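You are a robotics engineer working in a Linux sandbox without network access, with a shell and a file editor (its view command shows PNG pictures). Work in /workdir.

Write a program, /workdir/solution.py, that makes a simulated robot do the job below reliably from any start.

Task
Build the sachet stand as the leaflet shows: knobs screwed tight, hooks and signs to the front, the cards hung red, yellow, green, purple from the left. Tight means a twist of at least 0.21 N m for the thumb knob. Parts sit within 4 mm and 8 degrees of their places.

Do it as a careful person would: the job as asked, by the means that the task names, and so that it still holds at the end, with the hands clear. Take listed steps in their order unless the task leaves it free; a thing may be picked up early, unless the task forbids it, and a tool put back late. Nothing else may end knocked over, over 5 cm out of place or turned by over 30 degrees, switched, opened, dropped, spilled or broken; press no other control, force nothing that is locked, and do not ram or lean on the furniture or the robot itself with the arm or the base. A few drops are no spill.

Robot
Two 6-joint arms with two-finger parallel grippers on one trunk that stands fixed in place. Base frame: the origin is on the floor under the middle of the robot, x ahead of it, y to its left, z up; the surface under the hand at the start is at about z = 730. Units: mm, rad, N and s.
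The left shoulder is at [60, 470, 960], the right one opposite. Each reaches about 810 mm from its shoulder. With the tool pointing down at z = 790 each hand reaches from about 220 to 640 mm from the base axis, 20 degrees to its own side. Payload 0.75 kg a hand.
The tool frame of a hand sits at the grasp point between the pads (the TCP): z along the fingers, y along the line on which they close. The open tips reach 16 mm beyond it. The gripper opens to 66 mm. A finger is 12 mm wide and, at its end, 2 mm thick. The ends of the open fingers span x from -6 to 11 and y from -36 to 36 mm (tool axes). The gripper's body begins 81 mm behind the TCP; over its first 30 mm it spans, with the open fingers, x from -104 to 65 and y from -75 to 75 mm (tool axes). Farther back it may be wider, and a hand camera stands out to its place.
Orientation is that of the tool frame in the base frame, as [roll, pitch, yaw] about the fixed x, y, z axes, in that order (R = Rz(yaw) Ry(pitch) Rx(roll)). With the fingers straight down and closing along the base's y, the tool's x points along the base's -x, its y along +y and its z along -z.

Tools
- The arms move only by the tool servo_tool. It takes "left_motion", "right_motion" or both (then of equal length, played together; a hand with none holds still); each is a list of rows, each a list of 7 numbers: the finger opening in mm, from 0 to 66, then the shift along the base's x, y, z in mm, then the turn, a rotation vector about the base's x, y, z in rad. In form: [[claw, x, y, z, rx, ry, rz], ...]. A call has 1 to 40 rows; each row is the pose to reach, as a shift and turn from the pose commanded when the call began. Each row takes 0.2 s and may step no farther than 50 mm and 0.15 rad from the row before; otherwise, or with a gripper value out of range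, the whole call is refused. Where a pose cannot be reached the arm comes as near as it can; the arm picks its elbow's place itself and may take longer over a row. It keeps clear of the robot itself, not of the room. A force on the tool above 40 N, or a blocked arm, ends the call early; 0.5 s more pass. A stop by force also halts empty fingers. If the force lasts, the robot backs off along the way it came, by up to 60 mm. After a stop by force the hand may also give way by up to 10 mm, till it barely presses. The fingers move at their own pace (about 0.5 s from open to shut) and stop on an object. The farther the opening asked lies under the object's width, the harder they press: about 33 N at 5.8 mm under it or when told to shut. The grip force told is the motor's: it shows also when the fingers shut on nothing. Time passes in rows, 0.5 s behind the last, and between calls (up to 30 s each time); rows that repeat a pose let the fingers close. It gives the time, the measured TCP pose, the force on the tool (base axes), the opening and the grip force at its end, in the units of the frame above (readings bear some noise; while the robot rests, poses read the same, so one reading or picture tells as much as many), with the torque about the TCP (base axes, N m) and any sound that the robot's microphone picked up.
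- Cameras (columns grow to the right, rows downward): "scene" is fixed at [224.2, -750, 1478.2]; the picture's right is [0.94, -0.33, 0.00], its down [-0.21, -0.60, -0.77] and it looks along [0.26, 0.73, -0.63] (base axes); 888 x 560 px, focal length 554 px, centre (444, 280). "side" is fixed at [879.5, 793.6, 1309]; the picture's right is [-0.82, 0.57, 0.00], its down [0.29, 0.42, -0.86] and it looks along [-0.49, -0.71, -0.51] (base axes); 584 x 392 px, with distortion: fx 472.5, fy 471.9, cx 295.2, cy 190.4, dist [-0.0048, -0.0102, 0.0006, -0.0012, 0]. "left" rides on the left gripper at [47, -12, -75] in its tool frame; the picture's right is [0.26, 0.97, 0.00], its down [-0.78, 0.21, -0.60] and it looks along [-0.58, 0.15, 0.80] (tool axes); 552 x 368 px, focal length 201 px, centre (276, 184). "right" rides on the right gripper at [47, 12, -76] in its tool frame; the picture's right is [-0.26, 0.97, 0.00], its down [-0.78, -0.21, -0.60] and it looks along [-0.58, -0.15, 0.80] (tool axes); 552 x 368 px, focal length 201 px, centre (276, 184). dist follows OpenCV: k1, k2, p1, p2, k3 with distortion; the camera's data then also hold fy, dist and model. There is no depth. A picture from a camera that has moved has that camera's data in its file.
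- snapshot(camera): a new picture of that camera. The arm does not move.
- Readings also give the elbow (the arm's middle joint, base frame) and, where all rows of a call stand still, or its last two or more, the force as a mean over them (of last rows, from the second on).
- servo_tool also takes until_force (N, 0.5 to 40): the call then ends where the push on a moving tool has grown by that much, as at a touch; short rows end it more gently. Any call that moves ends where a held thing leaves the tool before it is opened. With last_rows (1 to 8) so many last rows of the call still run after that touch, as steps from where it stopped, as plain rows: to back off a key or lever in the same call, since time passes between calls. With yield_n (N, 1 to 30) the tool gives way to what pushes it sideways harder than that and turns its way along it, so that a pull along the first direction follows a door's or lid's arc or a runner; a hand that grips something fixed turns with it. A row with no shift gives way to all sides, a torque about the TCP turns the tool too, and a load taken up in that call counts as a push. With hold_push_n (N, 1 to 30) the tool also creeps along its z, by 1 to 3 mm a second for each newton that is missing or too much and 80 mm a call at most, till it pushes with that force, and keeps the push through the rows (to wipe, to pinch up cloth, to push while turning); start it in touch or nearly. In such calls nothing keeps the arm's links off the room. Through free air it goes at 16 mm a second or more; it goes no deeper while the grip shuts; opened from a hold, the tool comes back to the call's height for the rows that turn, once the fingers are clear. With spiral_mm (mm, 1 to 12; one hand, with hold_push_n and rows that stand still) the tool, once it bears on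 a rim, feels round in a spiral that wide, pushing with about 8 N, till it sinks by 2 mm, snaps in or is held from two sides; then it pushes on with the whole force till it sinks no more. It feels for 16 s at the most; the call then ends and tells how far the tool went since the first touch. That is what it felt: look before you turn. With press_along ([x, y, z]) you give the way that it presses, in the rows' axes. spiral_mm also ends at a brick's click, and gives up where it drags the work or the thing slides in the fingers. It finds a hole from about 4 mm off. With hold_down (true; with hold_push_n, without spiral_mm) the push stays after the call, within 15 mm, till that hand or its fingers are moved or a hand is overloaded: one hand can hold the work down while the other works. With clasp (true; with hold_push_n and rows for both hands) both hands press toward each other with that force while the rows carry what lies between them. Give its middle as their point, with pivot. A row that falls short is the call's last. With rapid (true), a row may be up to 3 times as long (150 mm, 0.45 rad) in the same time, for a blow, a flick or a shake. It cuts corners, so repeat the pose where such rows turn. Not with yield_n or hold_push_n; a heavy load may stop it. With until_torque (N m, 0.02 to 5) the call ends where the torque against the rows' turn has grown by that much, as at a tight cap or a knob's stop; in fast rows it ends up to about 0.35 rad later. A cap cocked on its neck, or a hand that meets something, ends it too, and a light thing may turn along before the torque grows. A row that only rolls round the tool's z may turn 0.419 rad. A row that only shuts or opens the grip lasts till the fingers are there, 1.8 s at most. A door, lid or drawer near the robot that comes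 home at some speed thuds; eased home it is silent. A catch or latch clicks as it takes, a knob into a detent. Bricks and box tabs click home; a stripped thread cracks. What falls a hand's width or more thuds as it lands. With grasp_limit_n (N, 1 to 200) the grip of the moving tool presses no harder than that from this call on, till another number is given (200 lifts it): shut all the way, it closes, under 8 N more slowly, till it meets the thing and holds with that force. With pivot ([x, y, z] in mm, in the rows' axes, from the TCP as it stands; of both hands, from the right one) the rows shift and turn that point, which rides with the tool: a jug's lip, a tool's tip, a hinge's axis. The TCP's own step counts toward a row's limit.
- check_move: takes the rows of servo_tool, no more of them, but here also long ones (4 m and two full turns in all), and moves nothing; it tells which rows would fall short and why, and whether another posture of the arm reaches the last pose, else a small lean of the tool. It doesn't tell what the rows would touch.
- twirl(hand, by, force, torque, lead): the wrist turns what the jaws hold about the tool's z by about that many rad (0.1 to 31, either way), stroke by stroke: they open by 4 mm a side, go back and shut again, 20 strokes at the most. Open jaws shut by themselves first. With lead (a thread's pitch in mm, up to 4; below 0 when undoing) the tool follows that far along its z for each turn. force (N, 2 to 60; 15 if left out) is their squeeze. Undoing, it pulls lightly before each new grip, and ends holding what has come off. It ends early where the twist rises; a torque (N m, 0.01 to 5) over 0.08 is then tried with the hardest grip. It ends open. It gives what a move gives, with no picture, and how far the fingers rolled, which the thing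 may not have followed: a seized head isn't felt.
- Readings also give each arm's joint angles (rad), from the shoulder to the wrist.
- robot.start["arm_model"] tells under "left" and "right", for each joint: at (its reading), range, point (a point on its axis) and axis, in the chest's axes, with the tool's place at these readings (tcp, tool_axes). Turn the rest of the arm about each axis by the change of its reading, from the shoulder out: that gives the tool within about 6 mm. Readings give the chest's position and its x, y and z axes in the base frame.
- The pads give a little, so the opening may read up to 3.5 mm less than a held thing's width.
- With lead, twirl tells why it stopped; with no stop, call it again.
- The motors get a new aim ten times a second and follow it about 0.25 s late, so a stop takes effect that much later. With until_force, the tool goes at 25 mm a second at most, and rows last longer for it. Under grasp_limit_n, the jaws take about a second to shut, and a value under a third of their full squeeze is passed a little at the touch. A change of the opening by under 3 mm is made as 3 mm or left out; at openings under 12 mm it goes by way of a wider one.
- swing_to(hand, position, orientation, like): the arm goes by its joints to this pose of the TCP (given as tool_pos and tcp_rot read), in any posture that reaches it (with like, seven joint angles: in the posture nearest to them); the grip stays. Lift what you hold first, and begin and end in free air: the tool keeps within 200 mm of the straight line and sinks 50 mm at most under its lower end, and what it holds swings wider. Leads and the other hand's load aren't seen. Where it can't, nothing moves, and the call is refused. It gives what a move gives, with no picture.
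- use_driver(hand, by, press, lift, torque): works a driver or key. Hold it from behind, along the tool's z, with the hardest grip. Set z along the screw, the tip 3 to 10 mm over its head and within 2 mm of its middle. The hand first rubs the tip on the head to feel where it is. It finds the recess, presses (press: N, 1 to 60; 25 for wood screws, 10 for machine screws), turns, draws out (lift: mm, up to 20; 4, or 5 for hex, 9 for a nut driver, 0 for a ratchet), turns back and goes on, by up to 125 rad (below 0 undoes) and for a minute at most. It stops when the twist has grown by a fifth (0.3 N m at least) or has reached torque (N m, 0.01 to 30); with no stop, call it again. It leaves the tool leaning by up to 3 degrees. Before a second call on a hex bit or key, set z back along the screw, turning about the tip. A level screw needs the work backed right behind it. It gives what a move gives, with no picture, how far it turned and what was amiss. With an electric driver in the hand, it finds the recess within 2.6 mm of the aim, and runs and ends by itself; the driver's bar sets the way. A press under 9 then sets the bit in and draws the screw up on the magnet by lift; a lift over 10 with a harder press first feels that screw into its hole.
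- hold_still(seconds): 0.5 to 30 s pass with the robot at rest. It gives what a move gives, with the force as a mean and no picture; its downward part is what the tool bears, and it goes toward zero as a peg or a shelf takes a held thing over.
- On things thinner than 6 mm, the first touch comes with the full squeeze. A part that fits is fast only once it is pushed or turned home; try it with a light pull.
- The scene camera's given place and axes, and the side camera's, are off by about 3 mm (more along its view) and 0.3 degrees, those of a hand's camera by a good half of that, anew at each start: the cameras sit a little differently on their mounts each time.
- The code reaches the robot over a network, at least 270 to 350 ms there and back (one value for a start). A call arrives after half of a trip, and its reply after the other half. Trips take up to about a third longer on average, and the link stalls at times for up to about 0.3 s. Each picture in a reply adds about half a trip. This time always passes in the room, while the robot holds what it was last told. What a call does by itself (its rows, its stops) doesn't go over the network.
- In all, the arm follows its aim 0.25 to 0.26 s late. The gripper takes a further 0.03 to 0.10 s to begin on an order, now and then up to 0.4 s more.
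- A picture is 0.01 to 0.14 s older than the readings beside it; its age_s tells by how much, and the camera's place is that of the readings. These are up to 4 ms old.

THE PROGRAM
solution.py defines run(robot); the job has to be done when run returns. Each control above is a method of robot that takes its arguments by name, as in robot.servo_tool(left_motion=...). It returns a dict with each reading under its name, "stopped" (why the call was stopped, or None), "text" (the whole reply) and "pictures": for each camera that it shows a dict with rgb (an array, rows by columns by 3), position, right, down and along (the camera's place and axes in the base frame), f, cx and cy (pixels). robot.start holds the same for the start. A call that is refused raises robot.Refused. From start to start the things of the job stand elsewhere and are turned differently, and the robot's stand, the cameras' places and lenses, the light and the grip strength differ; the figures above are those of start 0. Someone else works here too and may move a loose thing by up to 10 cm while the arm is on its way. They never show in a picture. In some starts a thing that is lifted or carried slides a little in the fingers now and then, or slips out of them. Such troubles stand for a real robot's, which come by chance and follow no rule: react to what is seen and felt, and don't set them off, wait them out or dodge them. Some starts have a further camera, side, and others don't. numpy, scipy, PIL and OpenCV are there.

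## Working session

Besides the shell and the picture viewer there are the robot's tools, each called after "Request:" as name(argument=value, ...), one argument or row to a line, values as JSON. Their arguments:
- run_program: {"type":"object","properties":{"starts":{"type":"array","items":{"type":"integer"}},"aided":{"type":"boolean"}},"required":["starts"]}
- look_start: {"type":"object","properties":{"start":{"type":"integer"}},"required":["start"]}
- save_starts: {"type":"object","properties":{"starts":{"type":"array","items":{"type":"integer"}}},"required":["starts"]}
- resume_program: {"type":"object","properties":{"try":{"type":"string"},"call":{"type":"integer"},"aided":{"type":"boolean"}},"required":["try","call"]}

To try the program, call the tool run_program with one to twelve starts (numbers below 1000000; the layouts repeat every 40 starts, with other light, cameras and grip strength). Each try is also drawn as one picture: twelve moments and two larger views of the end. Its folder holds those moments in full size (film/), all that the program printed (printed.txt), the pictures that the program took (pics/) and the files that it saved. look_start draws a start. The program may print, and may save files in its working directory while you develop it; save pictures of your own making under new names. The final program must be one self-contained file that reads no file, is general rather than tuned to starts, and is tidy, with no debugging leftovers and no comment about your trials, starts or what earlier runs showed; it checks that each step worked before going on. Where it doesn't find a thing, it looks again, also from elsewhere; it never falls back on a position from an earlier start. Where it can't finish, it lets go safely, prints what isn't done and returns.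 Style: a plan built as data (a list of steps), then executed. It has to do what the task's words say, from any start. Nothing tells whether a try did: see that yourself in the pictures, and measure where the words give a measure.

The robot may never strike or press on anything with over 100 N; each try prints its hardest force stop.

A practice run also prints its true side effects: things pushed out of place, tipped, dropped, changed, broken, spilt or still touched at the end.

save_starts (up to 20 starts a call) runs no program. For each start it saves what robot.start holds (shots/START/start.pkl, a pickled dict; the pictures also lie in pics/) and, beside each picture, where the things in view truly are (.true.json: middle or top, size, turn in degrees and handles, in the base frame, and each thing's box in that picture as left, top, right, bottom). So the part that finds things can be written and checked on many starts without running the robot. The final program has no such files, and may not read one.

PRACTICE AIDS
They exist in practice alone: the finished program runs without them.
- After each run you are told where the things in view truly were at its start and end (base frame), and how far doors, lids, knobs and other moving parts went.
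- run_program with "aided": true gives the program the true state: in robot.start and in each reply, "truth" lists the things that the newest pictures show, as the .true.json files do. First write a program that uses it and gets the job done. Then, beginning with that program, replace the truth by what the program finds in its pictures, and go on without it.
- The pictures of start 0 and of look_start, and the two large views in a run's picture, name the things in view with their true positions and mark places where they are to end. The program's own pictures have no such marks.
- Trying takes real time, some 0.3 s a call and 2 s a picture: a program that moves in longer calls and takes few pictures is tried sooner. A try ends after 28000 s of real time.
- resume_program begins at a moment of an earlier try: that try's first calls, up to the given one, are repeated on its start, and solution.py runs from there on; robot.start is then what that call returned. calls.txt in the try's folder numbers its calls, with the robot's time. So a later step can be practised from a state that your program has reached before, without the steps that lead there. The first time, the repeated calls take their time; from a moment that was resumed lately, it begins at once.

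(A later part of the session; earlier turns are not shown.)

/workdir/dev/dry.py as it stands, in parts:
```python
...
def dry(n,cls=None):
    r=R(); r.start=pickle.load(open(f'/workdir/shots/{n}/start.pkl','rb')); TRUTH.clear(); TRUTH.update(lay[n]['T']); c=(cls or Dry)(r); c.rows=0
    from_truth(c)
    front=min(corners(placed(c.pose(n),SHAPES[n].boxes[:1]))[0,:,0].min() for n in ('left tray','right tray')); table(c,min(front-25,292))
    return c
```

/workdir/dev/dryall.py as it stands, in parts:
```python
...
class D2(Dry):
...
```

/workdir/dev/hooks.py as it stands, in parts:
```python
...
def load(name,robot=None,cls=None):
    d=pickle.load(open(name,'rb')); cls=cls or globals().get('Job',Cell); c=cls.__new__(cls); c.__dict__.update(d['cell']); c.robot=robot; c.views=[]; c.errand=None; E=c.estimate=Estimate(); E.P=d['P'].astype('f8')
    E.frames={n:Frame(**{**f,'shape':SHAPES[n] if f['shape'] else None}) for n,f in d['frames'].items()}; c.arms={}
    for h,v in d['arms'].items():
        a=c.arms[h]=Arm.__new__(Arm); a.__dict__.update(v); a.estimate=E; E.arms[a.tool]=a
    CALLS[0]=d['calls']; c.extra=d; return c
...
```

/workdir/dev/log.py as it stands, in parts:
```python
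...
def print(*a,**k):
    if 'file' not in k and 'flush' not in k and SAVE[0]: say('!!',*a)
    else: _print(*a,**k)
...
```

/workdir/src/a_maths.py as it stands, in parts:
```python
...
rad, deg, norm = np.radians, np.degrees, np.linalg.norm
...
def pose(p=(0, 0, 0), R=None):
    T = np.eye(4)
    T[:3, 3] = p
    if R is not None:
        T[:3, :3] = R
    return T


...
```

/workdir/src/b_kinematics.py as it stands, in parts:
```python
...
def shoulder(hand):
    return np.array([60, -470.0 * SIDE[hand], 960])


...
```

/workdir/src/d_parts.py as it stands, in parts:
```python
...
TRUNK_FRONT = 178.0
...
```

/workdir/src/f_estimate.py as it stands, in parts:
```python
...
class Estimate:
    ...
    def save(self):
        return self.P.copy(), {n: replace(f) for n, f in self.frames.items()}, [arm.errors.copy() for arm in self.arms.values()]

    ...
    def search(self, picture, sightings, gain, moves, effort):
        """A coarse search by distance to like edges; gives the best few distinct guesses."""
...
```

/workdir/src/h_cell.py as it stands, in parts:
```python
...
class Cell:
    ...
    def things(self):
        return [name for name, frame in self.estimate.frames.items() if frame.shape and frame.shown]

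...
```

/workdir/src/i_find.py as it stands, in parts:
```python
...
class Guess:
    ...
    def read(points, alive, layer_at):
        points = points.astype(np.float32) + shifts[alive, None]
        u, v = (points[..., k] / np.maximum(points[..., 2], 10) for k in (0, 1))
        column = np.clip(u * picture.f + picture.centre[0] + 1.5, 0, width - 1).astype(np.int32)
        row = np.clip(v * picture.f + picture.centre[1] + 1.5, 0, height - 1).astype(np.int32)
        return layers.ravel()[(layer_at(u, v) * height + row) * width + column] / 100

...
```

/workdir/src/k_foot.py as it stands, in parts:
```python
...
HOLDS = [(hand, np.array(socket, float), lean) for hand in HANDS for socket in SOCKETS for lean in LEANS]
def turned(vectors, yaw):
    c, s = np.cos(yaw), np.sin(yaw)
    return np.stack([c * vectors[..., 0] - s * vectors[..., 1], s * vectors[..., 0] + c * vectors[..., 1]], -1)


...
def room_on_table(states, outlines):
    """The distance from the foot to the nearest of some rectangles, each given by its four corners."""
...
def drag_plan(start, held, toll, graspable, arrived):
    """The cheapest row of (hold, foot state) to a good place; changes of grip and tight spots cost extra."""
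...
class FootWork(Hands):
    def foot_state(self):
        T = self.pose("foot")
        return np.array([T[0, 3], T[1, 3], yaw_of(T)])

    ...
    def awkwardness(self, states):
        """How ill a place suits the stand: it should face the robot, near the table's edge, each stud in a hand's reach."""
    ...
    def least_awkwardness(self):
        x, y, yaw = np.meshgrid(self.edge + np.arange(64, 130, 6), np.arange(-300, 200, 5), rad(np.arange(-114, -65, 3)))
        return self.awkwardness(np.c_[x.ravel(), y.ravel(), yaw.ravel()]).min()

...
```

```bash
cd /workdir; ./G 41 7 0 90 150; ls runs/041_start7 runs/041_start7/film
```

```text
[0 0] == 0 find the trays and the foot
[15 40] == 1 find the parts on the right tray
[19 51] == 2 find the parts on the left tray
[25 65] == 3 bring the foot within reach
[26 65] foot (513.4 -18.1 730.2 | -0.0 0.0 -15.5) [(4, 23), (18, 10)]
[28 86]   verify foot 6.6 moved -0.1 -0.1 0.0 est [513. -18. 755.] y-15 t0 truth d[-0.3  2.2 -0.2] y-16 t0
[34 96]   <servo_tool> row 3 (left hand): the force on the tool passed its limit at 40 N (the readings are from after the stop)
[36 96] pulled 13 (392.3 34.5 765.8 | -178.9 30.0 76.0) gap 31.1 sq 28 F [ 19. -19.  -1.]
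[36 96] foot (515.9 -23.2 730.0 | -0.0 -0.0 -14.5) [(4, 23), (18, 9)]
[39 101] pulled 114 (387.3 -80.1 762.7 | -180.0 28.0 96.0) gap 30.7 sq 28 F [-21.  28.  -0.]
[39 101] foot (523.1 -79.3 730.0 | 0.0 -0.0 7.3) [(4, 6), (0, 14), (18, 9)]
[42 107] pulled 133 (289.1 11.9 769.0 | 178.6 28.4 88.2) gap 31.1 sq 28 F [ 16. -16. -11.]
[42 107] foot (422.5 -20.0 730.0 | 0.0 0.0 -3.4) [(4, 16), (18, 10)]
[45 112] pulled 125 (271.3 136.9 775.5 | 178.9 29.0 68.0) gap 31.1 sq 28 F [ 12. -14. -21.]
[45 112] foot (385.5 60.1 730.0 | -0.0 -0.0 -22.3) [(4, 19), (18, 9)]
[46 115]   <servo_tool> row 6 (left hand): the force on the tool passed its limit at 40 N (the readings are from after the stop)
[48 115] pulled 16 (279.3 150.3 777.0 | -175.0 31.6 60.7) gap 33.3 sq 28 F [ 7. -4. -0.]
[48 115] foot (386.9 65.3 730.0 | -0.0 -0.0 -24.7) [(4, 20), (18, 9)]
[49 118]   <servo_tool> row 5 (left hand): the force on the tool passed its limit at 45 N (the readings are from after the stop)
[51 118] pulled 4 (278.7 149.4 773.5 | -176.2 31.5 62.4) gap 32.2 sq 28 F [ 9. -7. -3.]
[51 118] foot (386.9 65.0 730.0 | -0.0 -0.0 -24.5) [(4, 18), (18, 9)]
[52 122]   <servo_tool> row 7 (left hand): the force on the tool passed its limit at 42 N (the readings are from after the stop)
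[54 122] pulled 23 (282.1 172.8 773.5 | -176.5 31.6 58.4) gap 32.6 sq 28 F [ 8. -6. -0.]
[54 122] foot (381.6 75.5 730.0 | -0.0 -0.0 -27.6) [(4, 19), (18, 8)]
[55 125]   <servo_tool> row 6 (left hand): the force on the tool passed its limit at 41 N (the readings are from after the stop)
[57 125] pulled 8 (285.4 179.8 769.9 | -177.2 31.2 54.4) gap 32.9 sq 28 F [10. -2. -1.]
[57 125] foot (381.7 77.5 730.0 | 0.0 -0.0 -29.1) [(4, 18), (18, 8)]
[58 129]   <servo_tool> row 6 (left hand): the force on the tool passed its limit at 42 N (the readings are from after the stop)
[60 129] pulled 2 (286.0 182.2 769.2 | -176.8 30.6 55.8) gap 32.6 sq 28 F [ 8. -4.  2.]
[60 129] foot (380.8 78.3 730.0 | 0.0 -0.0 -28.7) [(0, 10), (18, 10)]
[67 144]   verify foot 6.0 moved -0.1 0.4 -0.0 est [381.  78. 755.] y-29 t0 truth d[ 1.1  1.6 -1. ] y-29 t1
[73 155]   <servo_tool> row 6 (left hand): the force on the tool passed its limit at 40 N (the readings are from after the stop)
[75 155] pulled 9 (288.3 170.7 767.1 | -178.7 -1.2 142.6) gap 32.6 sq 28 F [ 11. -12.   0.]
[75 155] foot (378.2 83.2 730.0 | -0.0 0.0 -30.7) [(0, 10), (18, 10)]
[76 159]   <servo_tool> row 7 (left hand): the held thing left the tool
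[78 159] !! bring the foot within reach: the foot has been moved
[87 176] REFOUND foot None est [378.  84. 755.] y-31 t0 truth d[ 0.3  2.4 -0.9] y-31 t1
[88 176] foot (377.7 83.5 729.9 | 0.0 -0.0 -30.6) [(18, 5), (0, 4), (15, 5)]
[91 191]   verify foot 5.4 moved -0.1 -0.0 -0.0 est [378.  84. 755.] y-31 t0 truth d[ 0.3  2.5 -0.9] y-31 t1
[98 201] pulled 122 (449.8 -69.2 763.6 | -179.6 29.3 -139.8) gap 31.1 sq 28 F [ 2. 23. -8.]
[98 201] foot (349.3 19.1 730.0 | 0.0 -0.0 -44.4) [(18, 2), (0, 5), (15, 4)]
[99 204]   <servo_tool> row 1 (right hand): the held thing left the tool
[101 204] pulled 29 (467.6 -85.0 769.3 | 179.9 29.6 -142.3) gap 0.0 sq 22 F [5. 4. 1.]
[101 204] foot (353.6 13.2 730.0 | 0.0 -0.0 -43.9) [(18, 2), (0, 5), (15, 4)]
[104 208] !! bring the foot within reach: the foot has been moved
[113 225] REFOUND foot None est [353.  16. 755.] y-42 t0 truth d[ 1.1  2.9 -0.9] y-42 t1
[114 225] foot (352.9 16.1 729.9 | 0.0 -0.0 -41.8) [(0, 8), (15, 5)]
[117 237]   verify foot 6.3 moved 0.0 0.1 0.0 est [353.  16. 755.] y-42 t0 truth d[ 1.1  2.9 -0.9] y-42 t1
[122 247]   <servo_tool> row 8 (left hand): the force on the tool passed its limit at 40 N (the readings are from after the stop)
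[124 247] pulled 21 (276.3 147.0 769.3 | -178.4 -0.4 126.5) gap 32.6 sq 28 F [  9. -14.  -2.]
[124 247] foot (342.8 31.7 730.0 | -0.0 0.0 -47.1) [(0, 5), (15, 4)]
[125 250]   <servo_tool> row 5 (left hand): the force on the tool passed its limit at 40 N (the readings are from after the stop)
[127 250] pulled 3 (278.5 144.7 768.8 | -178.7 -1.3 126.3) gap 32.6 sq 28 F [ 5. -8. -1.]
[127 250] foot (342.9 31.6 730.0 | -0.0 0.0 -47.1) [(0, 5), (15, 5)]
[128 253]   <servo_tool> row 6 (left hand): the force on the tool passed its limit at 40 N (the readings are from after the stop)
[130 253] pulled 8 (281.3 151.5 769.5 | -178.1 -0.9 123.6) gap 32.6 sq 28 F [ 11. -17.  -3.]
[130 253] foot (337.9 40.1 730.0 | -0.0 -0.0 -49.4) [(2, 6), (15, 4)]
[137 264]   verify foot 5.5 moved -0.0 -0.0 -0.0 est [337.  41. 755.] y-49 t0 truth d[ 2.1  3.2 -1.1] y-49 t1
[142 273]   <servo_tool> row 5 (left hand): the force on the tool passed its limit at 40 N (the readings are from after the stop)
[144 273] pulled 5 (278.4 157.0 764.2 | -177.7 -31.6 125.4) gap 31.8 sq 28 F [ 13. -20.   1.]
[144 273] foot (336.2 43.1 730.0 | 0.0 -0.0 -50.0) [(2, 5), (15, 5)]
[145 276]   <servo_tool> row 5 (left hand): the force on the tool passed its limit at 40 N (the readings are from after the stop)
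[147 276] pulled 14 (287.5 146.1 767.1 | -178.6 -31.3 126.7) gap 31.1 sq 28 F [ 15. -22.   1.]
[147 276] foot (335.6 43.7 730.0 | 0.0 -0.0 -50.0) [(2, 5), (15, 4)]
[148 280]   <servo_tool> row 6 (left hand): the held thing left the tool
[150 280] !! bring the foot within reach: the foot has been moved
[158 296] REFOUND foot None est [335.  50. 755.] y-51 t0 truth d[ 1.4  2.7 -1. ] y-50 t1
[159 296] foot (334.6 50.3 730.0 | 0.0 -0.1 -50.9) [(0, 6), (15, 4)]
[162 307]   verify foot 6.4 moved -0.0 -0.0 -0.0 est [335.  50. 755.] y-51 t0 truth d[ 1.4  2.7 -1. ] y-50 t1
[168 318]   <servo_tool> row 6 (left hand): the force on the tool passed its limit at 40 N (the readings are from after the stop)
[170 318] pulled 26 (286.8 148.8 763.4 | -177.9 -1.9 121.3) gap 23.3 sq 8 F [  2. -22.  -2.]
[170 318] foot (334.6 51.8 730.0 | 0.0 -0.0 -50.9) [(0, 6), (15, 4)]
[173 323] !! bring the foot within reach: the foot has been moved
[182 342] REFOUND foot None est [327.  78. 755.] y-54 t0 truth d[ 0.7  3.8 -1. ] y-54 t1
[183 342] foot (327.3 78.2 730.0 | -0.0 -0.1 -53.8) [(0, 6), (15, 4)]
[185 354]   verify foot 6.4 moved 0.0 -0.0 -0.0 est [327.  78. 755.] y-54 t0 truth d[ 0.7  3.8 -1. ] y-54 t1
[190 364]   <servo_tool> row 7 (left hand): the held thing left the tool
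[192 364] !! bring the foot within reach: the foot has been moved
[200 381] REFOUND foot None est [329.  73. 755.] y-53 t0 truth d[ 0.4  3.3 -1. ] y-53 t1
[201 381] foot (328.7 72.6 730.0 | 0.0 -0.1 -53.1) [(17, 6), (0, 3)]
[206 403]   verify foot 6.2 moved 0.2 0.0 0.0 est [329.  73. 755.] y-53 t0 truth d[ 0.2  3.3 -1. ] y-53 t1
[216 422]   <servo_tool> row 12 (right hand): the held thing left the tool
[218 422] !! bring the foot within reach: the foot has been moved
[226 438] REFOUND foot None est [305.  31. 755.] y-63 t0 truth d[ 0.9  3.9 -1. ] y-63 t1
[227 438] foot (305.1 31.0 730.0 | -0.0 -0.0 -63.1) [(0, 9)]
[232 458]   verify foot 6.5 moved 0.0 0.0 -0.0 est [305.  31. 755.] y-63 t0 truth d[ 0.9  3.9 -1. ] y-63 t1
[237 467]   <servo_tool> row 5 (left hand): the force on the tool passed its limit at 40 N (the readings are from after the stop)
[239 467] pulled 5 (273.8 158.1 767.2 | -178.1 -0.6 112.0) gap 32.2 sq 28 F [  8. -13.   0.]
[239 467] foot (304.8 30.3 730.0 | -0.0 0.0 -63.3) [(0, 12)]
[240 470]   <servo_tool> row 5 (left hand): the force on the tool passed its limit at 40 N (the readings are from after the stop)
runs/041_start7:
calls.txt
film
film.png
log.txt
o
pics
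printed.txt
s00.pkl
s01.pkl
s02.pkl
s03.pkl
solution.py

runs/041_start7/film:
00_0s.png
01_102s.png
02_191s.png
03_300s.png
04_372s.png
05_471s.png
06_556s.png
07_602s.png
08_646s.png
09_770s.png
10_863s.png
11_955s.png
```

```bash
cd /workdir; cat runs/041_start7/printed.txt | head -30 | cut -c1-200; grep "edge\|found foot" runs/041_start7/log.txt | head; python3 - <<'E'
import json,glob
d=json.load(open('shots/7/pics/000_scene.true.json')) if glob.glob('shots/7/pics/000_scene.true.json') else None
print(glob.glob('shots/7/*'),glob.glob('shots/7/pics/*'))
E
```

```text
failed at 4 put the price plate into its holder
['shots/7/start.pkl', 'shots/7/pics'] ['shots/7/pics/000_scene.png', 'shots/7/pics/000_left.json', 'shots/7/pics/000_left.png', 'shots/7/pics/000_side.true.json', 'shots/7/pics/000_scene.json', 'shots/7/pics/000_scene.true.json', 'shots/7/pics/000_right.true.json', 'shots/7/pics/000_right.png', 'shots/7/pics/000_left.true.json', 'shots/7/pics/000_side.json', 'shots/7/pics/000_right.json', 'shots/7/pics/000_side.png']
```

View /workdir/runs/041_start7/film/02_191s.png

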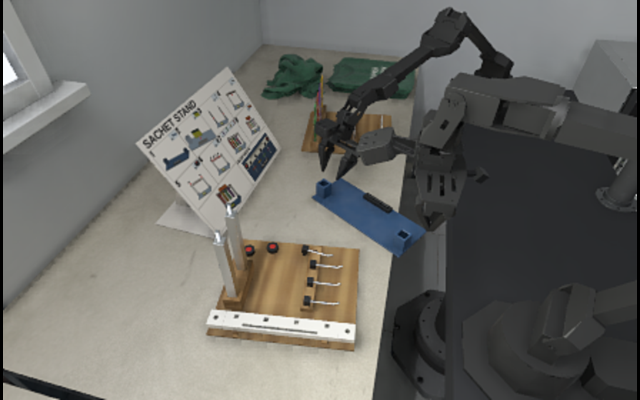

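```bash
cd /workdir; python3 - <<'E'
from PIL import Image
import glob
fs=sorted(glob.glob('runs/041_start7/film/*.png'))[5:11]
W=Image.new('RGB',(640*3,400*2))
for i,f in enumerate(fs): W.paste(Image.open(f).convert('RGB').resize((640,400)),(640*(i%3),400*(i//3)))
W.resize((1500,625)).save('v/a.png')
E
python3 - <<'E'
import json
d=json.load(open('/workdir/shots/7/pics/000_scene.true.json'))
for t in (d if isinstance(d,list) else d.get('things',d)):
    if 'foot' in str(t.get('name')): print(t)
E
grep -a "edge " runs/041_start7/log.txt | head -3
```

```text
{'name': 'sachet stand foot', 'centre': [513.0, -16.0, 755.0], 'size': [304.0, 124.0, 50.0], 'yaw': -16.0, 'tilt': 0, 'foot_top_z': [730.0, 780.0], 'box': [378, 219, 532, 298]}
```

View /workdir/v/a.png

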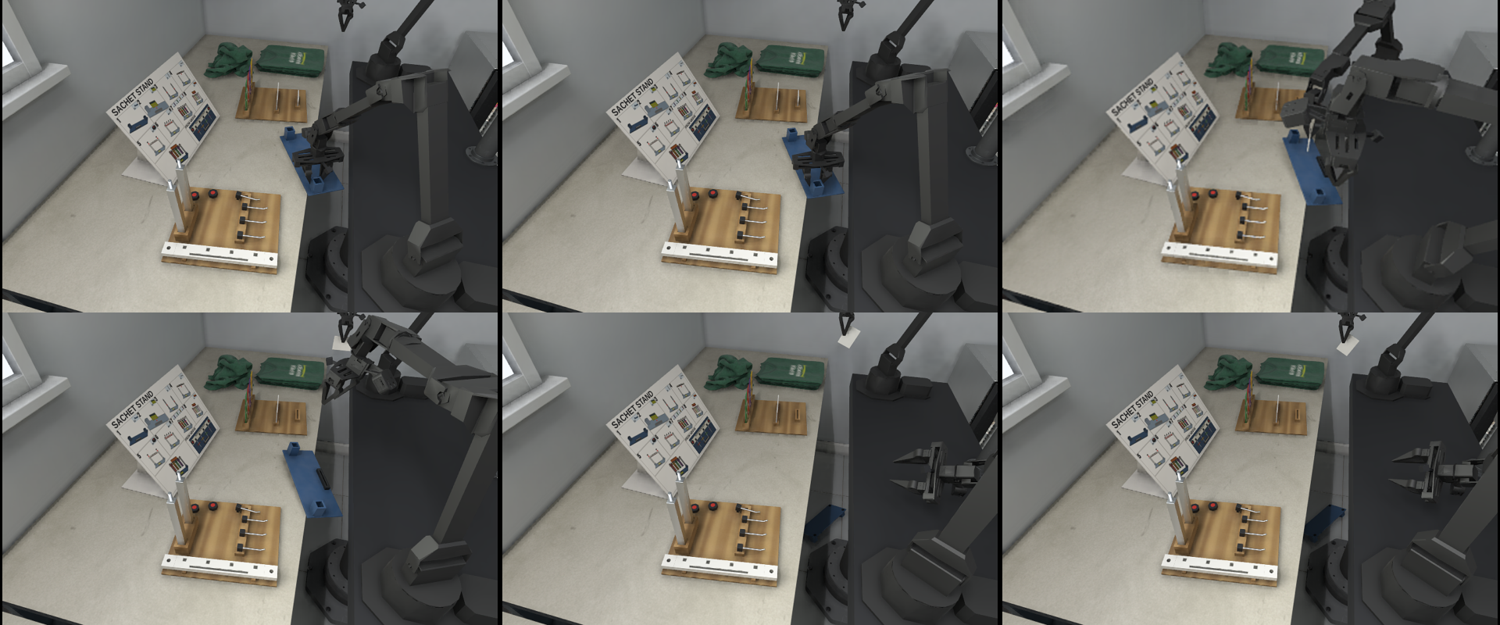

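```bash
cd /workdir; cat dev/dryfoot.py; cat dev/core.py | head -70; ls runs/041_start7/o | head -40 | tr '\n' ' '
```

```text
__name__='x'
exec(open('/workdir/dev/dryall.py').read())
for n in map(int,sys.argv[1:]):
    c=dry(n,D2); c.note=[]; t=time.time(); cnt={'reach_for':0,'pull':0,'plan_drag':0}
    for k in cnt:
        def f(*a,k=k): cnt[k]+=1; return getattr(D2,k)(c,*a)
        setattr(c,k,f)
    l=c.least_awkwardness(); e=''
    try: c.bring_foot()
    except Trouble as x: e=x
    print(n,'g%d p%d n%d'%tuple(cnt.values()),'%.0fs'%(time.time()-t),'(%.0f,%.0f,%.0f)'%(*c.foot_state()[:2],deg(c.foot_state()[2])),'+%.0f'%(c.awkwardness(c.foot_state()[None])[0]-l),e,flush=True)
import glob as _g
exec(compile(''.join(open(f).read() for f in sorted(_g.glob('/workdir/src/[a-z]_*.py')))+'\n'+open('/workdir/dev/hooks.py').read(),'core','exec'))
SAVE[0]=False
def grid(ims,cols,out):
    h=max(i.shape[0] for i in ims); w=max(i.shape[1] for i in ims); M=np.zeros((-(-len(ims)//cols)*h,cols*w,3),np.uint8)
    for k,i in enumerate(ims): M[k//cols*h:k//cols*h+i.shape[0],k%cols*w:k%cols*w+i.shape[1]]=i
    cv2.imwrite(out,M)
def label(im,t): cv2.putText(im,t,(3,14),0,0.5,(0,255,255),1); return im
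def rundir(n): return _g.glob('/workdir/runs/%03d_*'%n)[0]
def replay(n,tag):
    d=rundir(n); c=load(_g.glob(f'{d}/o/{tag}*.pkl')[0]); x=c.extra
    f=_g.glob(f"{d}/pics/{x['call']:03d}_{x['camera']}.png")[0]
    data=dict(x['data'],rgb=cv2.imread(f)[:,:,::-1].copy())
    return c,c.picture(x['camera'],data),x['names']
0002_scene.jpg 0002_scene.pkl 0003_side.jpg 0003_side.pkl 0010_view 0.jpg 0010_view 0.pkl 0013_view 1.jpg 0013_view 1.pkl 0015_view 2.jpg 0015_view 2.pkl 0019_view 3.jpg 0019_view 3.pkl 0023_view 0.jpg 0023_view 0.pkl 0025_view 1.jpg 0025_view 1.pkl 0028_left.jpg 0028_left.pkl 0030_left.jpg 0030_left.pkl 0035_left.jpg 0035_left.pkl 0036_scene.jpg 0036_scene.pkl 0038_left.jpg 0038_left.pkl 0039_scene.jpg 0039_scene.pkl 0041_left.jpg 0041_left.pkl 0042_scene.jpg 0042_scene.pkl 0044_left.jpg 0044_left.pkl 0045_scene.jpg 0045_scene.pkl 0047_left.jpg 0047_left.pkl 0048_scene.jpg 0048_scene.pkl 
```

```bash
cd /workdir; cat dev/dryall.py; ls runs/041_start7/pics | grep -v json | sed -n 1,400p | tr '\n' ' ' | cut -c1-1800
```

```text
exec(open('/workdir/dev/dry.py').read())
import sys,time
WIT='-w' in sys.argv; VERB[0]='-vv' in sys.argv
class D2(Dry):
    def verify(s,*a): pass
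    def urge(s,hand,path,*a): s.follow(hand,path if s.arms[hand].held else path[:-1])
    def watch(s,*a,**k): pass
    def roll_call(s,*a): pass
    def snap(s,camera): return s.picture(camera,s.robot.start['pictures'][camera])
    def call_witness(s,hand,seat):
        if WIT: t=time.time(); Dry.call_witness(s,hand,seat); s.note.append('w%.1f'%(time.time()-t) if s.witness else 'NOW')
    def settle(s,*a,**k): return 0
    def fingers(s,hand,opening,**k):
        a=s.arms[hand]; a.opening=opening; a.gap=opening if opening else (KINDS[kind_of(s.errand.name)].width if s.errand else 31); return a.gap
    def insert(s,hand,seat):
        s.travel(hand,s.tool_for(hand,seat.frame(s.estimate)@seat.approach(20))); s.call_witness(hand,seat); s.slide(hand,s.tool_for(hand,seat.frame(s.estimate)))
    lay_bar=insert
    def lift(s,hand,snug,beyond=12): s.slide(hand,shifted(s.arms[hand].true_pose(),max(snug-3.5,0.1)*Z)); Dry.lift(s,hand,3.5*(snug>0),beyond)
    def screw(s,name):
        h=s.straddle(name); s.slide(h,backed(s.arms[h].true_pose(),45)); s.note.append('screw'+h[0].upper())
    def pick_up(s,names,goals,relays):
        Dry.pick_up(s,names,goals,relays); e=s.errand; g=KINDS[kind_of(e.name)].grips[s.shunned[-1][2]].pose
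        s.note.append('%s%s%d%s(%.0f)'%(short(e.name)[:3],e.hand[0].upper(),angle_between(g[:3,2],-Z),'*'*(KINDS[kind_of(e.name)].grips[s.shunned[-1][2]].cost>9)+'^'*(e.seat.on=='left tray'),min(s.costs))); s.costs=[]
    def way_for(s,*a,**k):
        r=Dry.way_for(s,*a,**k); s.costs.append(r[0]); return r
def true_loose(c):
    E=c.estimate; L=c.pose('left tray')
    for k in ('plate','header'): pass
def go(n,first=3):
    c=dry(n,D2); c.note=[]; c.costs=[]; t=time.time(); fails=[]
    for st_ in PLAN[first:]:
        try: st_.action(c,*st_.arguments)
        except Trouble as e:
            fails.append(f'{st_.title}: {e}'); 
            er=c.errand; c.errand=None
            for h,a in c.arms.items():
                if a.held: c.release(h,None)
                a.q=a.solve(leaning((260,-400*SIDE[h],1060)))
            if st_.action==Job.fit_bar:
                c.estimate.put('bar','foot',pose((0,30,208)),np.zeros(6)); c.fitted['bar']='bar'
            elif st_.action not in (Job.fit_sign,Job.fit_card,Job.tighten): break
        if st_.action==Job.bring_foot: c.note.append('foot(%.0f,%.0f,%.0f)'%(*c.foot_state()[:2],deg(c.foot_state()[2])))
    print(n,'%.0fs'%(time.time()-t),' '.join(c.note) if '-v' in sys.argv else c.note[0],'FAIL' if fails else '',fails or '',flush=True); return c
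if __name__=='__main__':
    for n in [int(a) for a in sys.argv[1:] if a.isdigit()]: go(n)
000_left.png 000_right.png 000_scene.png 000_side.png 001_scene.png 002_scene.png 003_side.png 013_right.png 018_left.png 020_left.png 021_scene.png 025_right.png 026_scene.png 030_left.png 032_left.png 033_scene.png 036_left.png 038_left.png 044_left.png 045_scene.png 047_left.png 048_scene.png 050_left.png 051_scene.png 053_left.png 054_scene.png 056_left.png 057_scene.png 059_left.png 060_scene.png 062_left.png 063_scene.png 065_left.png 066_scene.png 068_left.png 069_scene.png 073_left.png 077_left.png 080_left.png 086_left.png 087_scene.png 089_left.png 090_scene.png 095_scene.png 096_side.png 100_left.png 101_scene.png 105_right.png 107_right.png 112_right.png 113_scene.png 115_right.png 116_scene.png 118_right.png 119_scene.png 124_scene.png 125_side.png 128_right.png 129_scene.png 132_left.png 135_left.png 139_left.png 140_scene.png 142_left.png 143_scene.png 145_left.png 146_scene.png 150_left.png 153_left.png 155_left.png 160_left.png 161_scene.png 163_left.png 164_scene.png 166_left.png 167_scene.png 172_scene.png 173_side.png 175_left.png 176_scene.png 179_left.png 181_left.png 187_left.png 188_scene.png 190_left.png 191_scene.png 196_scene.png 197_side.png 200_left.png 201_scene.png 203_left.png 205_left.png 210_left.png 211_scene.png 216_scene.png 217_side.png 219_left.png 220_scene.png 225_right.png 228_right.png 237_right.png 238_scene.png 243_scene.png 244_side.png 246_right.png 247_scene.png 252_left.png 254_left.png 259_left.png 260_scene.png 262_left.png 263_scene.png 265_left.png 266_scene.png 270_left.png 273_left.png 275_left.png 279_left.png 280_scene.png 282_left.png 283_scene.png 285_left.png 286_scene.png 288_left.png 289_scene.png 294_scene.png 295_side.png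 299_right.png 300_scene.png 303_left.png 305_left.png 312_left.png 313_scene.png 315_l
```

```bash
cd /workdir; grep -a "witness far" runs/041_start{1,20,25,17}/log.txt | awk '{print}' | grep "tilt [67]" | head -8; python3 - <<'E'
import cv2,numpy as np
ims=[cv2.resize(cv2.imread(f'/workdir/runs/041_start7/pics/{n}.png'),None,fx=1.4,fy=1.4,interpolation=cv2.INTER_CUBIC) for n in ('105_right','128_right')]
cv2.imwrite('/workdir/v/a.png',np.hstack(ims))
E
```

```text
runs/041_start1/log.txt:[541 1059]   witness far 229 tilt 75 toward 60 vs own 75 closing 147
runs/041_start1/log.txt:[573 1128]   witness far 230 tilt 75 toward -90 vs own 83 closing 13
runs/041_start1/log.txt:[606 1201]   witness far 230 tilt 75 toward 60 vs own 75 closing 147
runs/041_start1/log.txt:[640 1271]   witness far 230 tilt 75 toward 90 vs own 82 closing 164
runs/041_start1/log.txt:[670 1338]   witness far 229 tilt 75 toward 120 vs own 82 closing 36
runs/041_start1/log.txt:[730 1479]   witness far 158 tilt 76 toward 1 vs own 84 closing 14
runs/041_start1/log.txt:[790 1621]   witness far 160 tilt 74 toward 1 vs own 85 closing 15
runs/041_start1/log.txt:[818 1680]   witness far 230 tilt 74 toward -120 vs own 44 closing 117
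```

View /workdir/v/a.png

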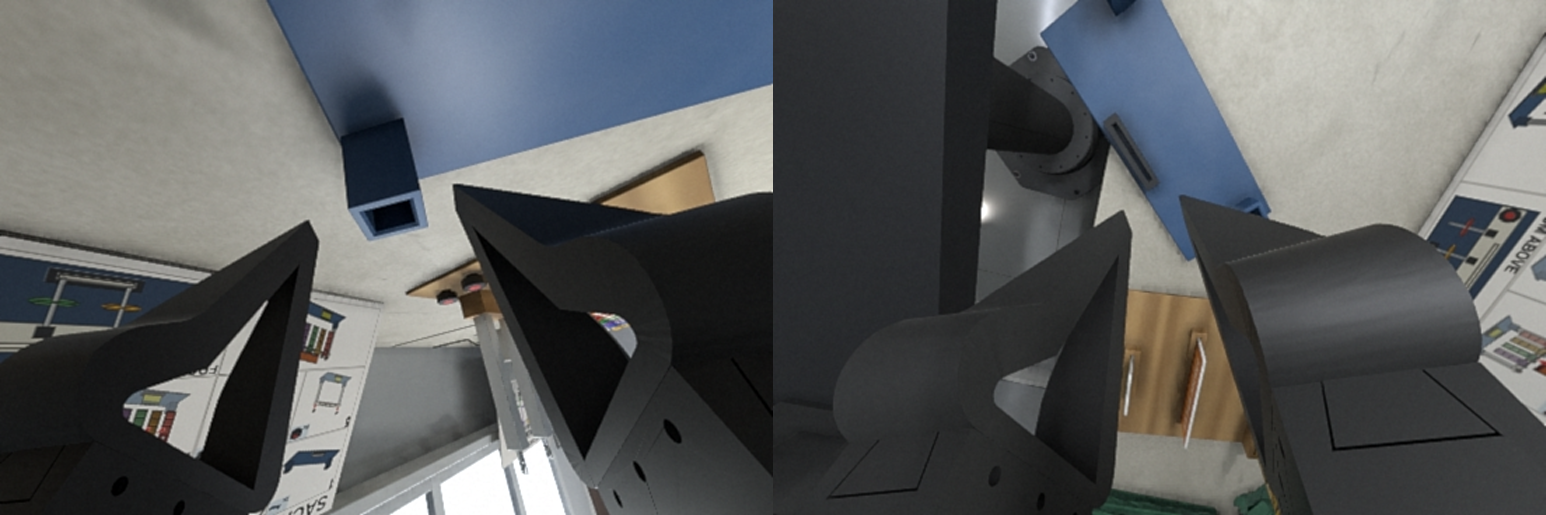

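```bash
cd /workdir; grep -a "witness far" runs/041_start{1,20,25,17}/log.txt | awk '{split($1,a,"["); if (a[2]+0<300) print}' | head -20 | cut -c1-120
```

```text
runs/041_start1/log.txt:[162 309]   witness far 231 tilt 56 toward 150 vs own 60 closing 45
runs/041_start1/log.txt:[201 390]   witness far 230 tilt 55 toward 29 vs own 65 closing 136
runs/041_start20/log.txt:[129 264]   witness far 228 tilt 75 toward -120 vs own 48 closing 122
runs/041_start20/log.txt:[161 341]   witness far 227 tilt 55 toward -0 vs own 60 closing 143
runs/041_start20/log.txt:[197 413]   witness far 226 tilt 56 toward -0 vs own 58 closing 148
runs/041_start20/log.txt:[261 552]   witness far 158 tilt 36 toward 91 vs own 94 closing 89
runs/041_start25/log.txt:[67 164]   witness far 230 tilt 76 toward -120 vs own 47 closing 116
runs/041_start25/log.txt:[108 254]   witness far 231 tilt 55 toward 0 vs own 59 closing 147
runs/041_start25/log.txt:[148 333]   witness far 226 tilt 55 toward 30 vs own 64 closing 135
runs/041_start25/log.txt:[280 590]   witness far 232 tilt 75 toward -120 vs own 81 closing 22
runs/041_start17/log.txt:[233 468]   witness far 230 tilt 55 toward 0 vs own 59 closing 147
runs/041_start17/log.txt:[285 571]   witness far 229 tilt 55 toward 30 vs own 65 closing 136
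```

```bash
cd /workdir; ls runs/041_start25/o | grep -E "^00(6[5-9]|7[0-2])_left.pkl"; python3 - <<'E'
import cv2,numpy as np,glob
exec(open('/workdir/dev/core.py').read())
f=sorted(glob.glob('/workdir/runs/041_start25/o/00[67]*_left.pkl'))
f=[x for x in f if int(x.split('/')[-1][:4])>=67][0]
c=load(f); print(f,c.extra['call'])
g=sorted(glob.glob('/workdir/runs/041_start25/pics/0[5-9]*_left.png')); print([x[-12:] for x in g])
im=cv2.imread(f[:-3]+'jpg')
cv2.imwrite('/workdir/v/a.png',im)
E
```

```text
0068_left.pkl
/workdir/runs/041_start25/o/0068_left.pkl 68
['085_left.png', '090_left.png', '096_left.png']
```

View /workdir/v/a.png

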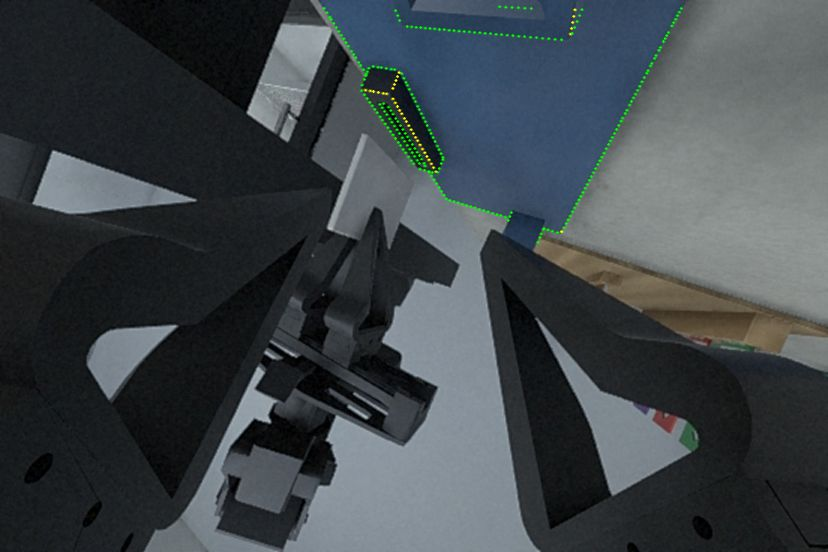

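```bash
cd /workdir; python3 - <<'E'
exec(open('/workdir/dev/core.py').read())
import re,glob
for d in sorted(glob.glob('runs/04[01]_*')+glob.glob('runs/03[5-9]_*')):
    f=glob.glob(d+'/s02.pkl')
    if not f: continue
    try: c=load(f[0])
    except Exception as e: continue
    out=[]; stop=''
    for l in open(d+'/log.txt',errors='ignore'):
        if '== 4' in l: break
        if 'passed its limit' in l: stop='F'
        if 'left the tool' in l: stop='L'
        m=re.search(r'\] foot \(([-\d.]+) ([-\d.]+) [-\d.]+ \| [-\d.]+ [-\d.]+ ([-\d.]+)\)',l)
        if m:
            x,y,a=map(float,m.groups()); out.append('%s%.0f'%(stop,c.edge-(x-152*abs(np.cos(rad(a)))-62*abs(np.sin(rad(a)))))); stop=''
    print(d[5:],'edge %.0f'%c.edge,' '.join(out[:22]))
E
```

```text
040_start1 edge 250 -34 F-18 F-19 F-8 F-6 -52 F-45 F-40 F-37 F-29 24 28 29 -2
040_start20 edge 245 -37 65 69 68 -24 -35 -4 -3
040_start25 edge 242 -76 -53 -36 -18 -6
041_start1 edge 244 -38 F-19 F-10 F1 F5 F7 F11 36 38 -12
041_start10 edge 246 -16 4 -31 F-38 F-35 F-12 -3 -4
041_start13 edge 243 -23 F-4 59
041_start17 edge 246 -109 -109 -5 14 15 51 F59 F64 F67 -38 -12 -26 -13 -4
041_start20 edge 244 -39 L60 74 -32 -22 -5
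041_start22 edge 301 -33 25 29
041_start25 edge 242 -76 -23 -16 -2
041_start36 edge 248 -32 -27 -25 -23
041_start7 edge 296 -55 F-58 -69 28 74 F73 F73 F77 F77 F78 F80 L80 98 L94 97 F102 F102 F104 F105 F105 L105 F105
```

```bash
cd /workdir; cat dev/dry.py | head -60; nproc; cp src/k_foot.py dev/k_foot_old.txt
```

```text
# kinematic dry run: no physics, no pictures
exec(open('/workdir/dev/core.py').read()); exec(open('/workdir/dev/log.py').read())
lay=pickle.load(open('/workdir/dev/layouts.pkl','rb'))
class R:
    class Refused(Exception): pass
VERB=[False]; _say=say
def say(*a):
    if VERB[0]: _say(*a)
class Dry(Job):
    def call(s,control,**k): return {'stopped':None,'text':''}
    def follow(s,hand,path,free=True,**k):
        a=s.arms[hand]; s.rows+=len(path)+6; a.q=np.array(path[-1]); a.load=gravity_load(hand,a.q); a.command=forward(hand,a.q)
    urge=lambda s,hand,path,*a: s.follow(hand,path)
    def send(s,*a,**k): return None
    def regain_step(s,hand): s.arms[hand].in_step=True
    def fingers(s,hand,opening,**k):
        a=s.arms[hand]; a.opening=opening; a.gap=opening if opening else 31; return a.gap
    def park_(s): pass
    def look(s,camera,names,*a,**k): return Fit(None,None,0,dict.fromkeys(names,1.0),dict.fromkeys(names,100))
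def dry(n,cls=None):
    r=R(); r.start=pickle.load(open(f'/workdir/shots/{n}/start.pkl','rb')); TRUTH.clear(); TRUTH.update(lay[n]['T']); c=(cls or Dry)(r); c.rows=0
    from_truth(c)
    front=min(corners(placed(c.pose(n),SHAPES[n].boxes[:1]))[0,:,0].min() for n in ('left tray','right tray')); table(c,min(front-25,292))
    return c
2
```

```bash
cd /workdir; cat > dev/footlim.py <<'E'
__name__='x'
exec(open('/workdir/dev/dryall.py').read())
def plan2(self, enough, nudge, over):
    start, outlines = self.foot_state(), self.outlines()
    least = min(-nudge, room_on_table(start[None], outlines)[0] - 0.5)
    back = max(start[0] + 152 * abs(np.cos(start[2])) + 62 * abs(np.sin(start[2])) + 1, self.fixed[1, 0, 0] - self.fixed[1, 4, 0] - 10)
    tall = np.array([self.pose(n)[:2, 3] for n in self.things() if "card" in n or "post" in n])
    shoulders, sockets, leans = (np.array(v) for v in zip(*[(shoulder(h), s, lean) for h, s, lean in HOLDS]))
    def toll(states):
        depth, room = 152 * np.abs(np.cos(states[:, 2])) + 62 * np.abs(np.sin(states[:, 2])), room_on_table(states, outlines)
        inside = (states[:, 0] -depth > self.edge - over) & (states[:, 0] + depth < back)
        return np.where(inside & (room > least), np.array([14, 5, 1, 0])[np.digitize(room, [-3, 3, 10])], -1)
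    def graspable(states, hold):
        point, lean = states[:, :2] + turned(sockets[hold], states[:, 2]), turned(leans[hold], states[:, 2])
        clear = norm((point - 95 * lean)[:, None] - tall, axis=2).min(1, initial=999) > 95
        clear &= point[:, 0] > TRUNK_FRONT + 62 + 55 * norm(lean, axis=1) + 200 * np.maximum(lean[:, 0], 0)
        return clear & (norm(point - 205 * lean - shoulders[hold, :2], axis=1) < 580)
    return drag_plan(start, None, toll, graspable, lambda states: self.awkwardness(states) / enough)
for n in map(int,sys.argv[1:]):
    c=dry(n,D2); e=c.least_awkwardness()+22; out=[]
    for over in (15,30,45,80):
        t=time.time(); p=plan2(c,e,8,over)
        out.append('-' if not p else '%dg%ds r%.0f'%(len(list(groupby(x[0] for x in p))),len(p),room_on_table(np.array([s for _,s in p]),c.outlines()).min()))
        if p and over>15: break
    print(n,'edge %.0f back %.0f (%.0f,%.0f,%.0f)'%(c.edge,c.fixed[1,0,0]-c.fixed[1,4,0],*c.foot_state()[:2],deg(c.foot_state()[2])),' | '.join(out),flush=True)
E
(timeout 550 python3 dev/footlim.py $(seq 0 19) > v/f1.txt 2>&1 &  timeout 550 python3 dev/footlim.py $(seq 20 39) > v/f2.txt 2>&1; wait); cat v/f1.txt v/f2.txt
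```

```text
0 edge 242 back 651 (444,-43,6) 5g28s r13 | 5g28s r14
1 edge 280 back 664 (443,51,-21) 4g69s r8 | 4g23s r-5
2 edge 260 back 667 (447,-36,-160) 2g20s r4 | 2g20s r4
3 edge 241 back 640 (433,-70,-153) 3g18s r11 | 2g20s r6
4 edge 292 back 710 (514,-196,-166) 2g21s r6 | 2g21s r6
5 edge 244 back 659 (432,-127,-16) 2g20s r3 | 2g20s r3
6 edge 292 back 717 (484,-24,10) 4g88s r-1 | 7g61s r2
7 edge 292 back 713 (513,-16,-16) 4g28s r4 | 4g24s r13
8 edge 246 back 637 (440,-105,-175) 2g23s r21 | 2g23s r21
9 edge 254 back 672 (524,-112,91) 4g50s r5 | 4g49s r10
10 edge 248 back 662 (420,-86,-176) 2g23s r12 | 2g23s r12
11 edge 206 back 603 (396,-42,-167) 2g21s r11 | 2g21s r11
12 edge 255 back 646 (444,-26,28) 4g33s r19 | 5g33s r10
13 edge 240 back 652 (430,14,9) 7g30s r4 | 6g32s r5
14 edge 239 back 662 (432,-65,6) 4g27s r4 | 4g27s r5
15 edge 238 back 620 (451,-146,-21) 4g25s r5 | 3g22s r3
16 edge 292 back 704 (478,-27,-16) 4g34s r14 | 2g42s r6
17 edge 250 back 650 (488,-6,120) 6g42s r3 | 6g41s r10
18 edge 292 back 695 (463,-61,62) 5g42s r9 | 4g42s r5
19 edge 292 back 703 (494,-71,-17) 2g34s r10 | 3g23s r10
20 edge 245 back 649 (435,32,-180) 5g34s r5 | 5g28s r8
21 edge 266 back 672 (500,-59,-72) 2g13s r12 | 2g13s r12
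22 edge 292 back 699 (482,-1,179) 4g43s r11 | 4g41s r12
23 edge 292 back 707 (571,-55,76) 5g46s r3 | 4g46s r4
24 edge 200 back 607 (343,-111,-108) 1g5s r31 | 1g5s r31
25 edge 271 back 658 (447,-9,-62) 1g8s r15 | 1g8s r15
26 edge 201 back 620 (487,1,89) 5g49s r7 | 5g48s r15
27 edge 291 back 695 (508,7,-20) 4g40s r11 | 4g38s r12
28 edge 292 back 738 (473,-5,133) 4g36s r14 | 3g35s r3
29 edge 213 back 599 (457,-10,-103) 2g13s r25 | 2g13s r25
30 edge 288 back 690 (517,-19,169) 13g143s r-6 | 7g76s r-2
31 edge 292 back 720 (516,-41,18) 2g77s r5 | 4g63s r3
32 edge 292 back 708 (512,-120,-23) 2g34s r13 | 2g35s r10
33 edge 256 back 647 (436,59,43) 5g37s r3 | 4g35s r4
34 edge 292 back 718 (487,-64,21) 4g36s r-3 | 4g35s r5
35 edge 292 back 697 (483,-20,26) 9g42s r-3 | 7g44s r1
36 edge 261 back 664 (419,-18,-54) 2g11s r11 | 2g11s r11
37 edge 292 back 701 (498,-18,26) 6g77s r-1 | 6g56s r8
38 edge 287 back 709 (450,-122,-125) 1g9s r21 | 1g9s r21
39 edge 237 back 645 (441,37,-163) 3g23s r6 | 3g23s r6
```

```bash
cd /workdir; grep -a -v "  look " runs/041_start22/log.txt | sed -n '/== 3/,$p' | head -24 | cut -c1-190; echo; grep -a -v "  look " runs/041_start3/log.txt | sed -n '/== 2/,$p' | head -24 | cut -c1-190; echo; ./G 41 36 150 22 190; echo; ./G 41 10 800 40 190 | sed -n '/== 18/,$p' | head -30
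```

```text
[25 64] == 3 bring the foot within reach
[26 64] foot (487.6 -1.9 730.1 | -0.0 -0.0 178.5) [(8, 4), (12, 4), (15, 8), (3, 10)]
[28 82]   verify foot 4.9 moved 0.5 -0.2 0.0 est [488.  -2. 755.] y178 t0 truth d[-6.2  1.1 -0.1] y179 t0
[35 93] pulled 72 (304.4 -88.2 764.1 | -180.0 29.0 99.1) gap 31.3 sq 24 F [ 1. 21.  0.]
[35 93] foot (434.2 -36.6 730.0 | -0.0 -0.0 -173.4) [(8, 1), (12, 4), (15, 8), (3, 10)]
[38 96] pulled 12 (303.8 -98.4 764.2 | 179.8 28.8 101.1) gap 31.0 sq 24 F [-7. 28.  6.]
[38 96] foot (431.4 -42.3 730.0 | -0.0 0.0 -171.4) [(8, 1), (12, 4), (15, 7), (3, 9)]
[41 100] pulled 20 (310.6 -117.7 762.7 | -179.9 28.6 104.1) gap 30.0 sq 24 F [-10.  31.   6.]
[48 120]   verify foot 4.4 moved -0.1 -0.9 -0.0 est [434. -49. 755.] y-169 t0 truth d[-6.1  4.3  0. ] y-170 t0
[57 134] pulled 85 (529.4 19.6 763.9 | -179.1 29.8 -151.7) gap 31.0 sq 24 F [-13. -24.   4.]
[63 145]   verify foot 5.1 moved 0.3 -0.3 -0.0 est [398. -18. 755.] y-152 t0 truth d[-5.3  3.5 -0. ] y-152 t0
[68 156]   <servo_tool> row 12 (right hand): the held thing left the tool
[70 156] !! bring the foot within reach: the right tray has been moved
[78 170]   decide right tray True 1 [ 4.4  1.4 -0.4]
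[78 170] REFOUND right tray None 
[79 170] !! bring the foot within reach: the right tray has been moved
[86 178]   decide right tray True 1 [4.8 1.6 0. ]
[86 178] REFOUND right tray None 
[87 178] !! bring the foot within reach: the right tray has been moved
[93 186]   decide right tray True 1 [4.7 1.5 0.4]
[93 186] REFOUND right tray None 
[94 186] !! bring the foot within reach: the right tray has been moved
[100 193]   decide right tray True 1 [4.7 1.6 0.6]
[100 193] REFOUND right tray None 

[19 40] == 2 find the parts on the left tray
[25 53]   decide post 1 False 1 [-3.8]
[25 53]   decide post 1 False 12 [ 1.8 -0.  -0.5  0.1  0.4  0.8] [ 1.8 -0.   0.6 -0.8  0.5  0.5]
[27 61]   decide post 1 False 13 [ 1.6  0.8 -0.  -0.1  0.5  1.1] [ 1.9  1.2 -0.9  0.   0.5  0.6]
[29 70]   decide post 1 False 10 [-0.1  0.7 -0.   0.6 -0.4  0.5] [-0.5  0.2 -0.   0.6  0.1  0.8]
[33 87]   decide post 1 False 7 [ 0.7 -0.8  0.7 -0.   0.1  0.3] [ 0.9 -1.   0.9 -0.  -0.   0.2]
[36 98]   decide post 1 True 10 [ 3.1 -0.  -0.   1.6  0.5 -0.2] [ 1.7 -0.  -0.   1.   0.4 -0. ]
[36 98]   decide post 2 False 1 [-1.6]
[36 98]   decide post 2 False 12 [ 1.4  0.5 -0.8 -0.3 -0.1  1.1] [ 0.7 -0.4 -0.8  0.8 -0.   0.4]
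[39 112]   decide post 2 False 8 [ 0.8  0.4  0.3 -1.   0.   0.3] [ 0.6 -0.  -0.  -0.1 -0.6  0.3]
[41 118]   decide post 2 False 7 [ 1.4 -0.8  0.7  0.4 -0.2  0.8] [ 0.8 -0.   1.  -0.  -0.2 -0.1]
[44 136]   decide post 2 False 8 [ 2.4  1.  -0.   0.2 -0.5 -0.2] [ 2.6  0.7 -0.  -0.4 -0.6 -0.2]
[47 150]   decide post 2 False 6 [ 1.3  0.5 -0.6 -0.8 -0.1  1. ] [ 1.3  0.7 -1.4 -0.8 -0.2  1.1]
[49 158]   decide post 2 False 7 [-1.   1.2  0.6 -1.  -0.4  0.8] [ 0.2  0.5  0.  -1.8]
[52 173] !! find the parts on the left tray: the post 2 is not to be seen
[57 176] !! find the parts on the left tray: the left tray has been moved
[64 190]   decide left tray False 1 [-5.7]
[64 190]   decide left tray False 12 [1.9 1.9 1.9] [1.8 1.9 2. ]
[66 193]   decide left tray False 4 [1.9 2.2 1.9 1.9] [2.  1.9 1.9 1.9]
[68 198]   decide left tray False 6 [1.6 2.  1.8 1.9 1.9] [ 1.3  1.2  1.3 -1.5 -1.1]
[70 204]   decide left tray False 8 [2.6 1.4 1.7 1.8 1.9 1.9] [2.5 1.3 1.6 1.8 1.9 1.9]
[73 218]   decide left tray False 8 [ 3.   2.6  1.1 -0.6  0.3  0.5] [ 2.8  2.7  1.  -0.5  0.4  0.2]
[76 237]   decide left tray False 4 [1.7 2.8 2.6 1.2 1.2 0.8] [1.7 3.  2.5 1.2 1.1 0.7]
[78 242] !! find the parts on the left tray: the left tray is not to be seen

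[152 323]   verify post 1 3.5 moved -0.2 -0.8 -0.0 est [367.  96. 851.] y-92 t0 truth d[-0.5  4.4  0. ] y-90 t0
[152 323] seated post 1 0.3 -0.2 -0.0 est [367.  96. 851.] y-92 t0 truth d[-0.5  4.4  0. ] y-90 t0
[152 323] == 7 lay the cross bar on the posts
[157 351]   verify bar 8.1 moved 0.3 0.2 -0.0 est [439. 400. 752.] y-0 t1 truth d[-2.6  4.1  0.7] y0 t0
[161 358] took bar (433.9 399.7 760.0 | 179.2 -34.2 0.0) gap 33.5 sq 24 F [-1.  1.  0.]
[162 360] lifted (432.0 400.9 782.4 | 179.4 -33.9 0.1) gap 33.5 sq 24 F [-5.  2. -4.]
[163 363]   <servo_tool> row 6 (left hand): the held thing left the tool
[163 363] !! lay the cross bar on the posts: the bar slipped out of the fingers
[172 378] REFOUND bar None est [436. 451. 736.] y1 t1 truth d[-2.   4.1  1.4] y1 t0
[173 378] !! lay the cross bar on the posts: no hand can take the bar to its place
[178 384] !! lay the cross bar on the posts: no hand can take the bar to its place
[183 388] !! lay the cross bar on the posts: no hand can take the bar to its place
[188 392] !! lay the cross bar on the posts: no hand can take the bar to its place
[193 397] !! lay the cross bar on the posts: no hand can take the bar to its place
[198 401] !! lay the cross bar on the posts: no hand can take the bar to its place
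[203 405] !! lay the cross bar on the posts: no hand can take the bar to its place
```

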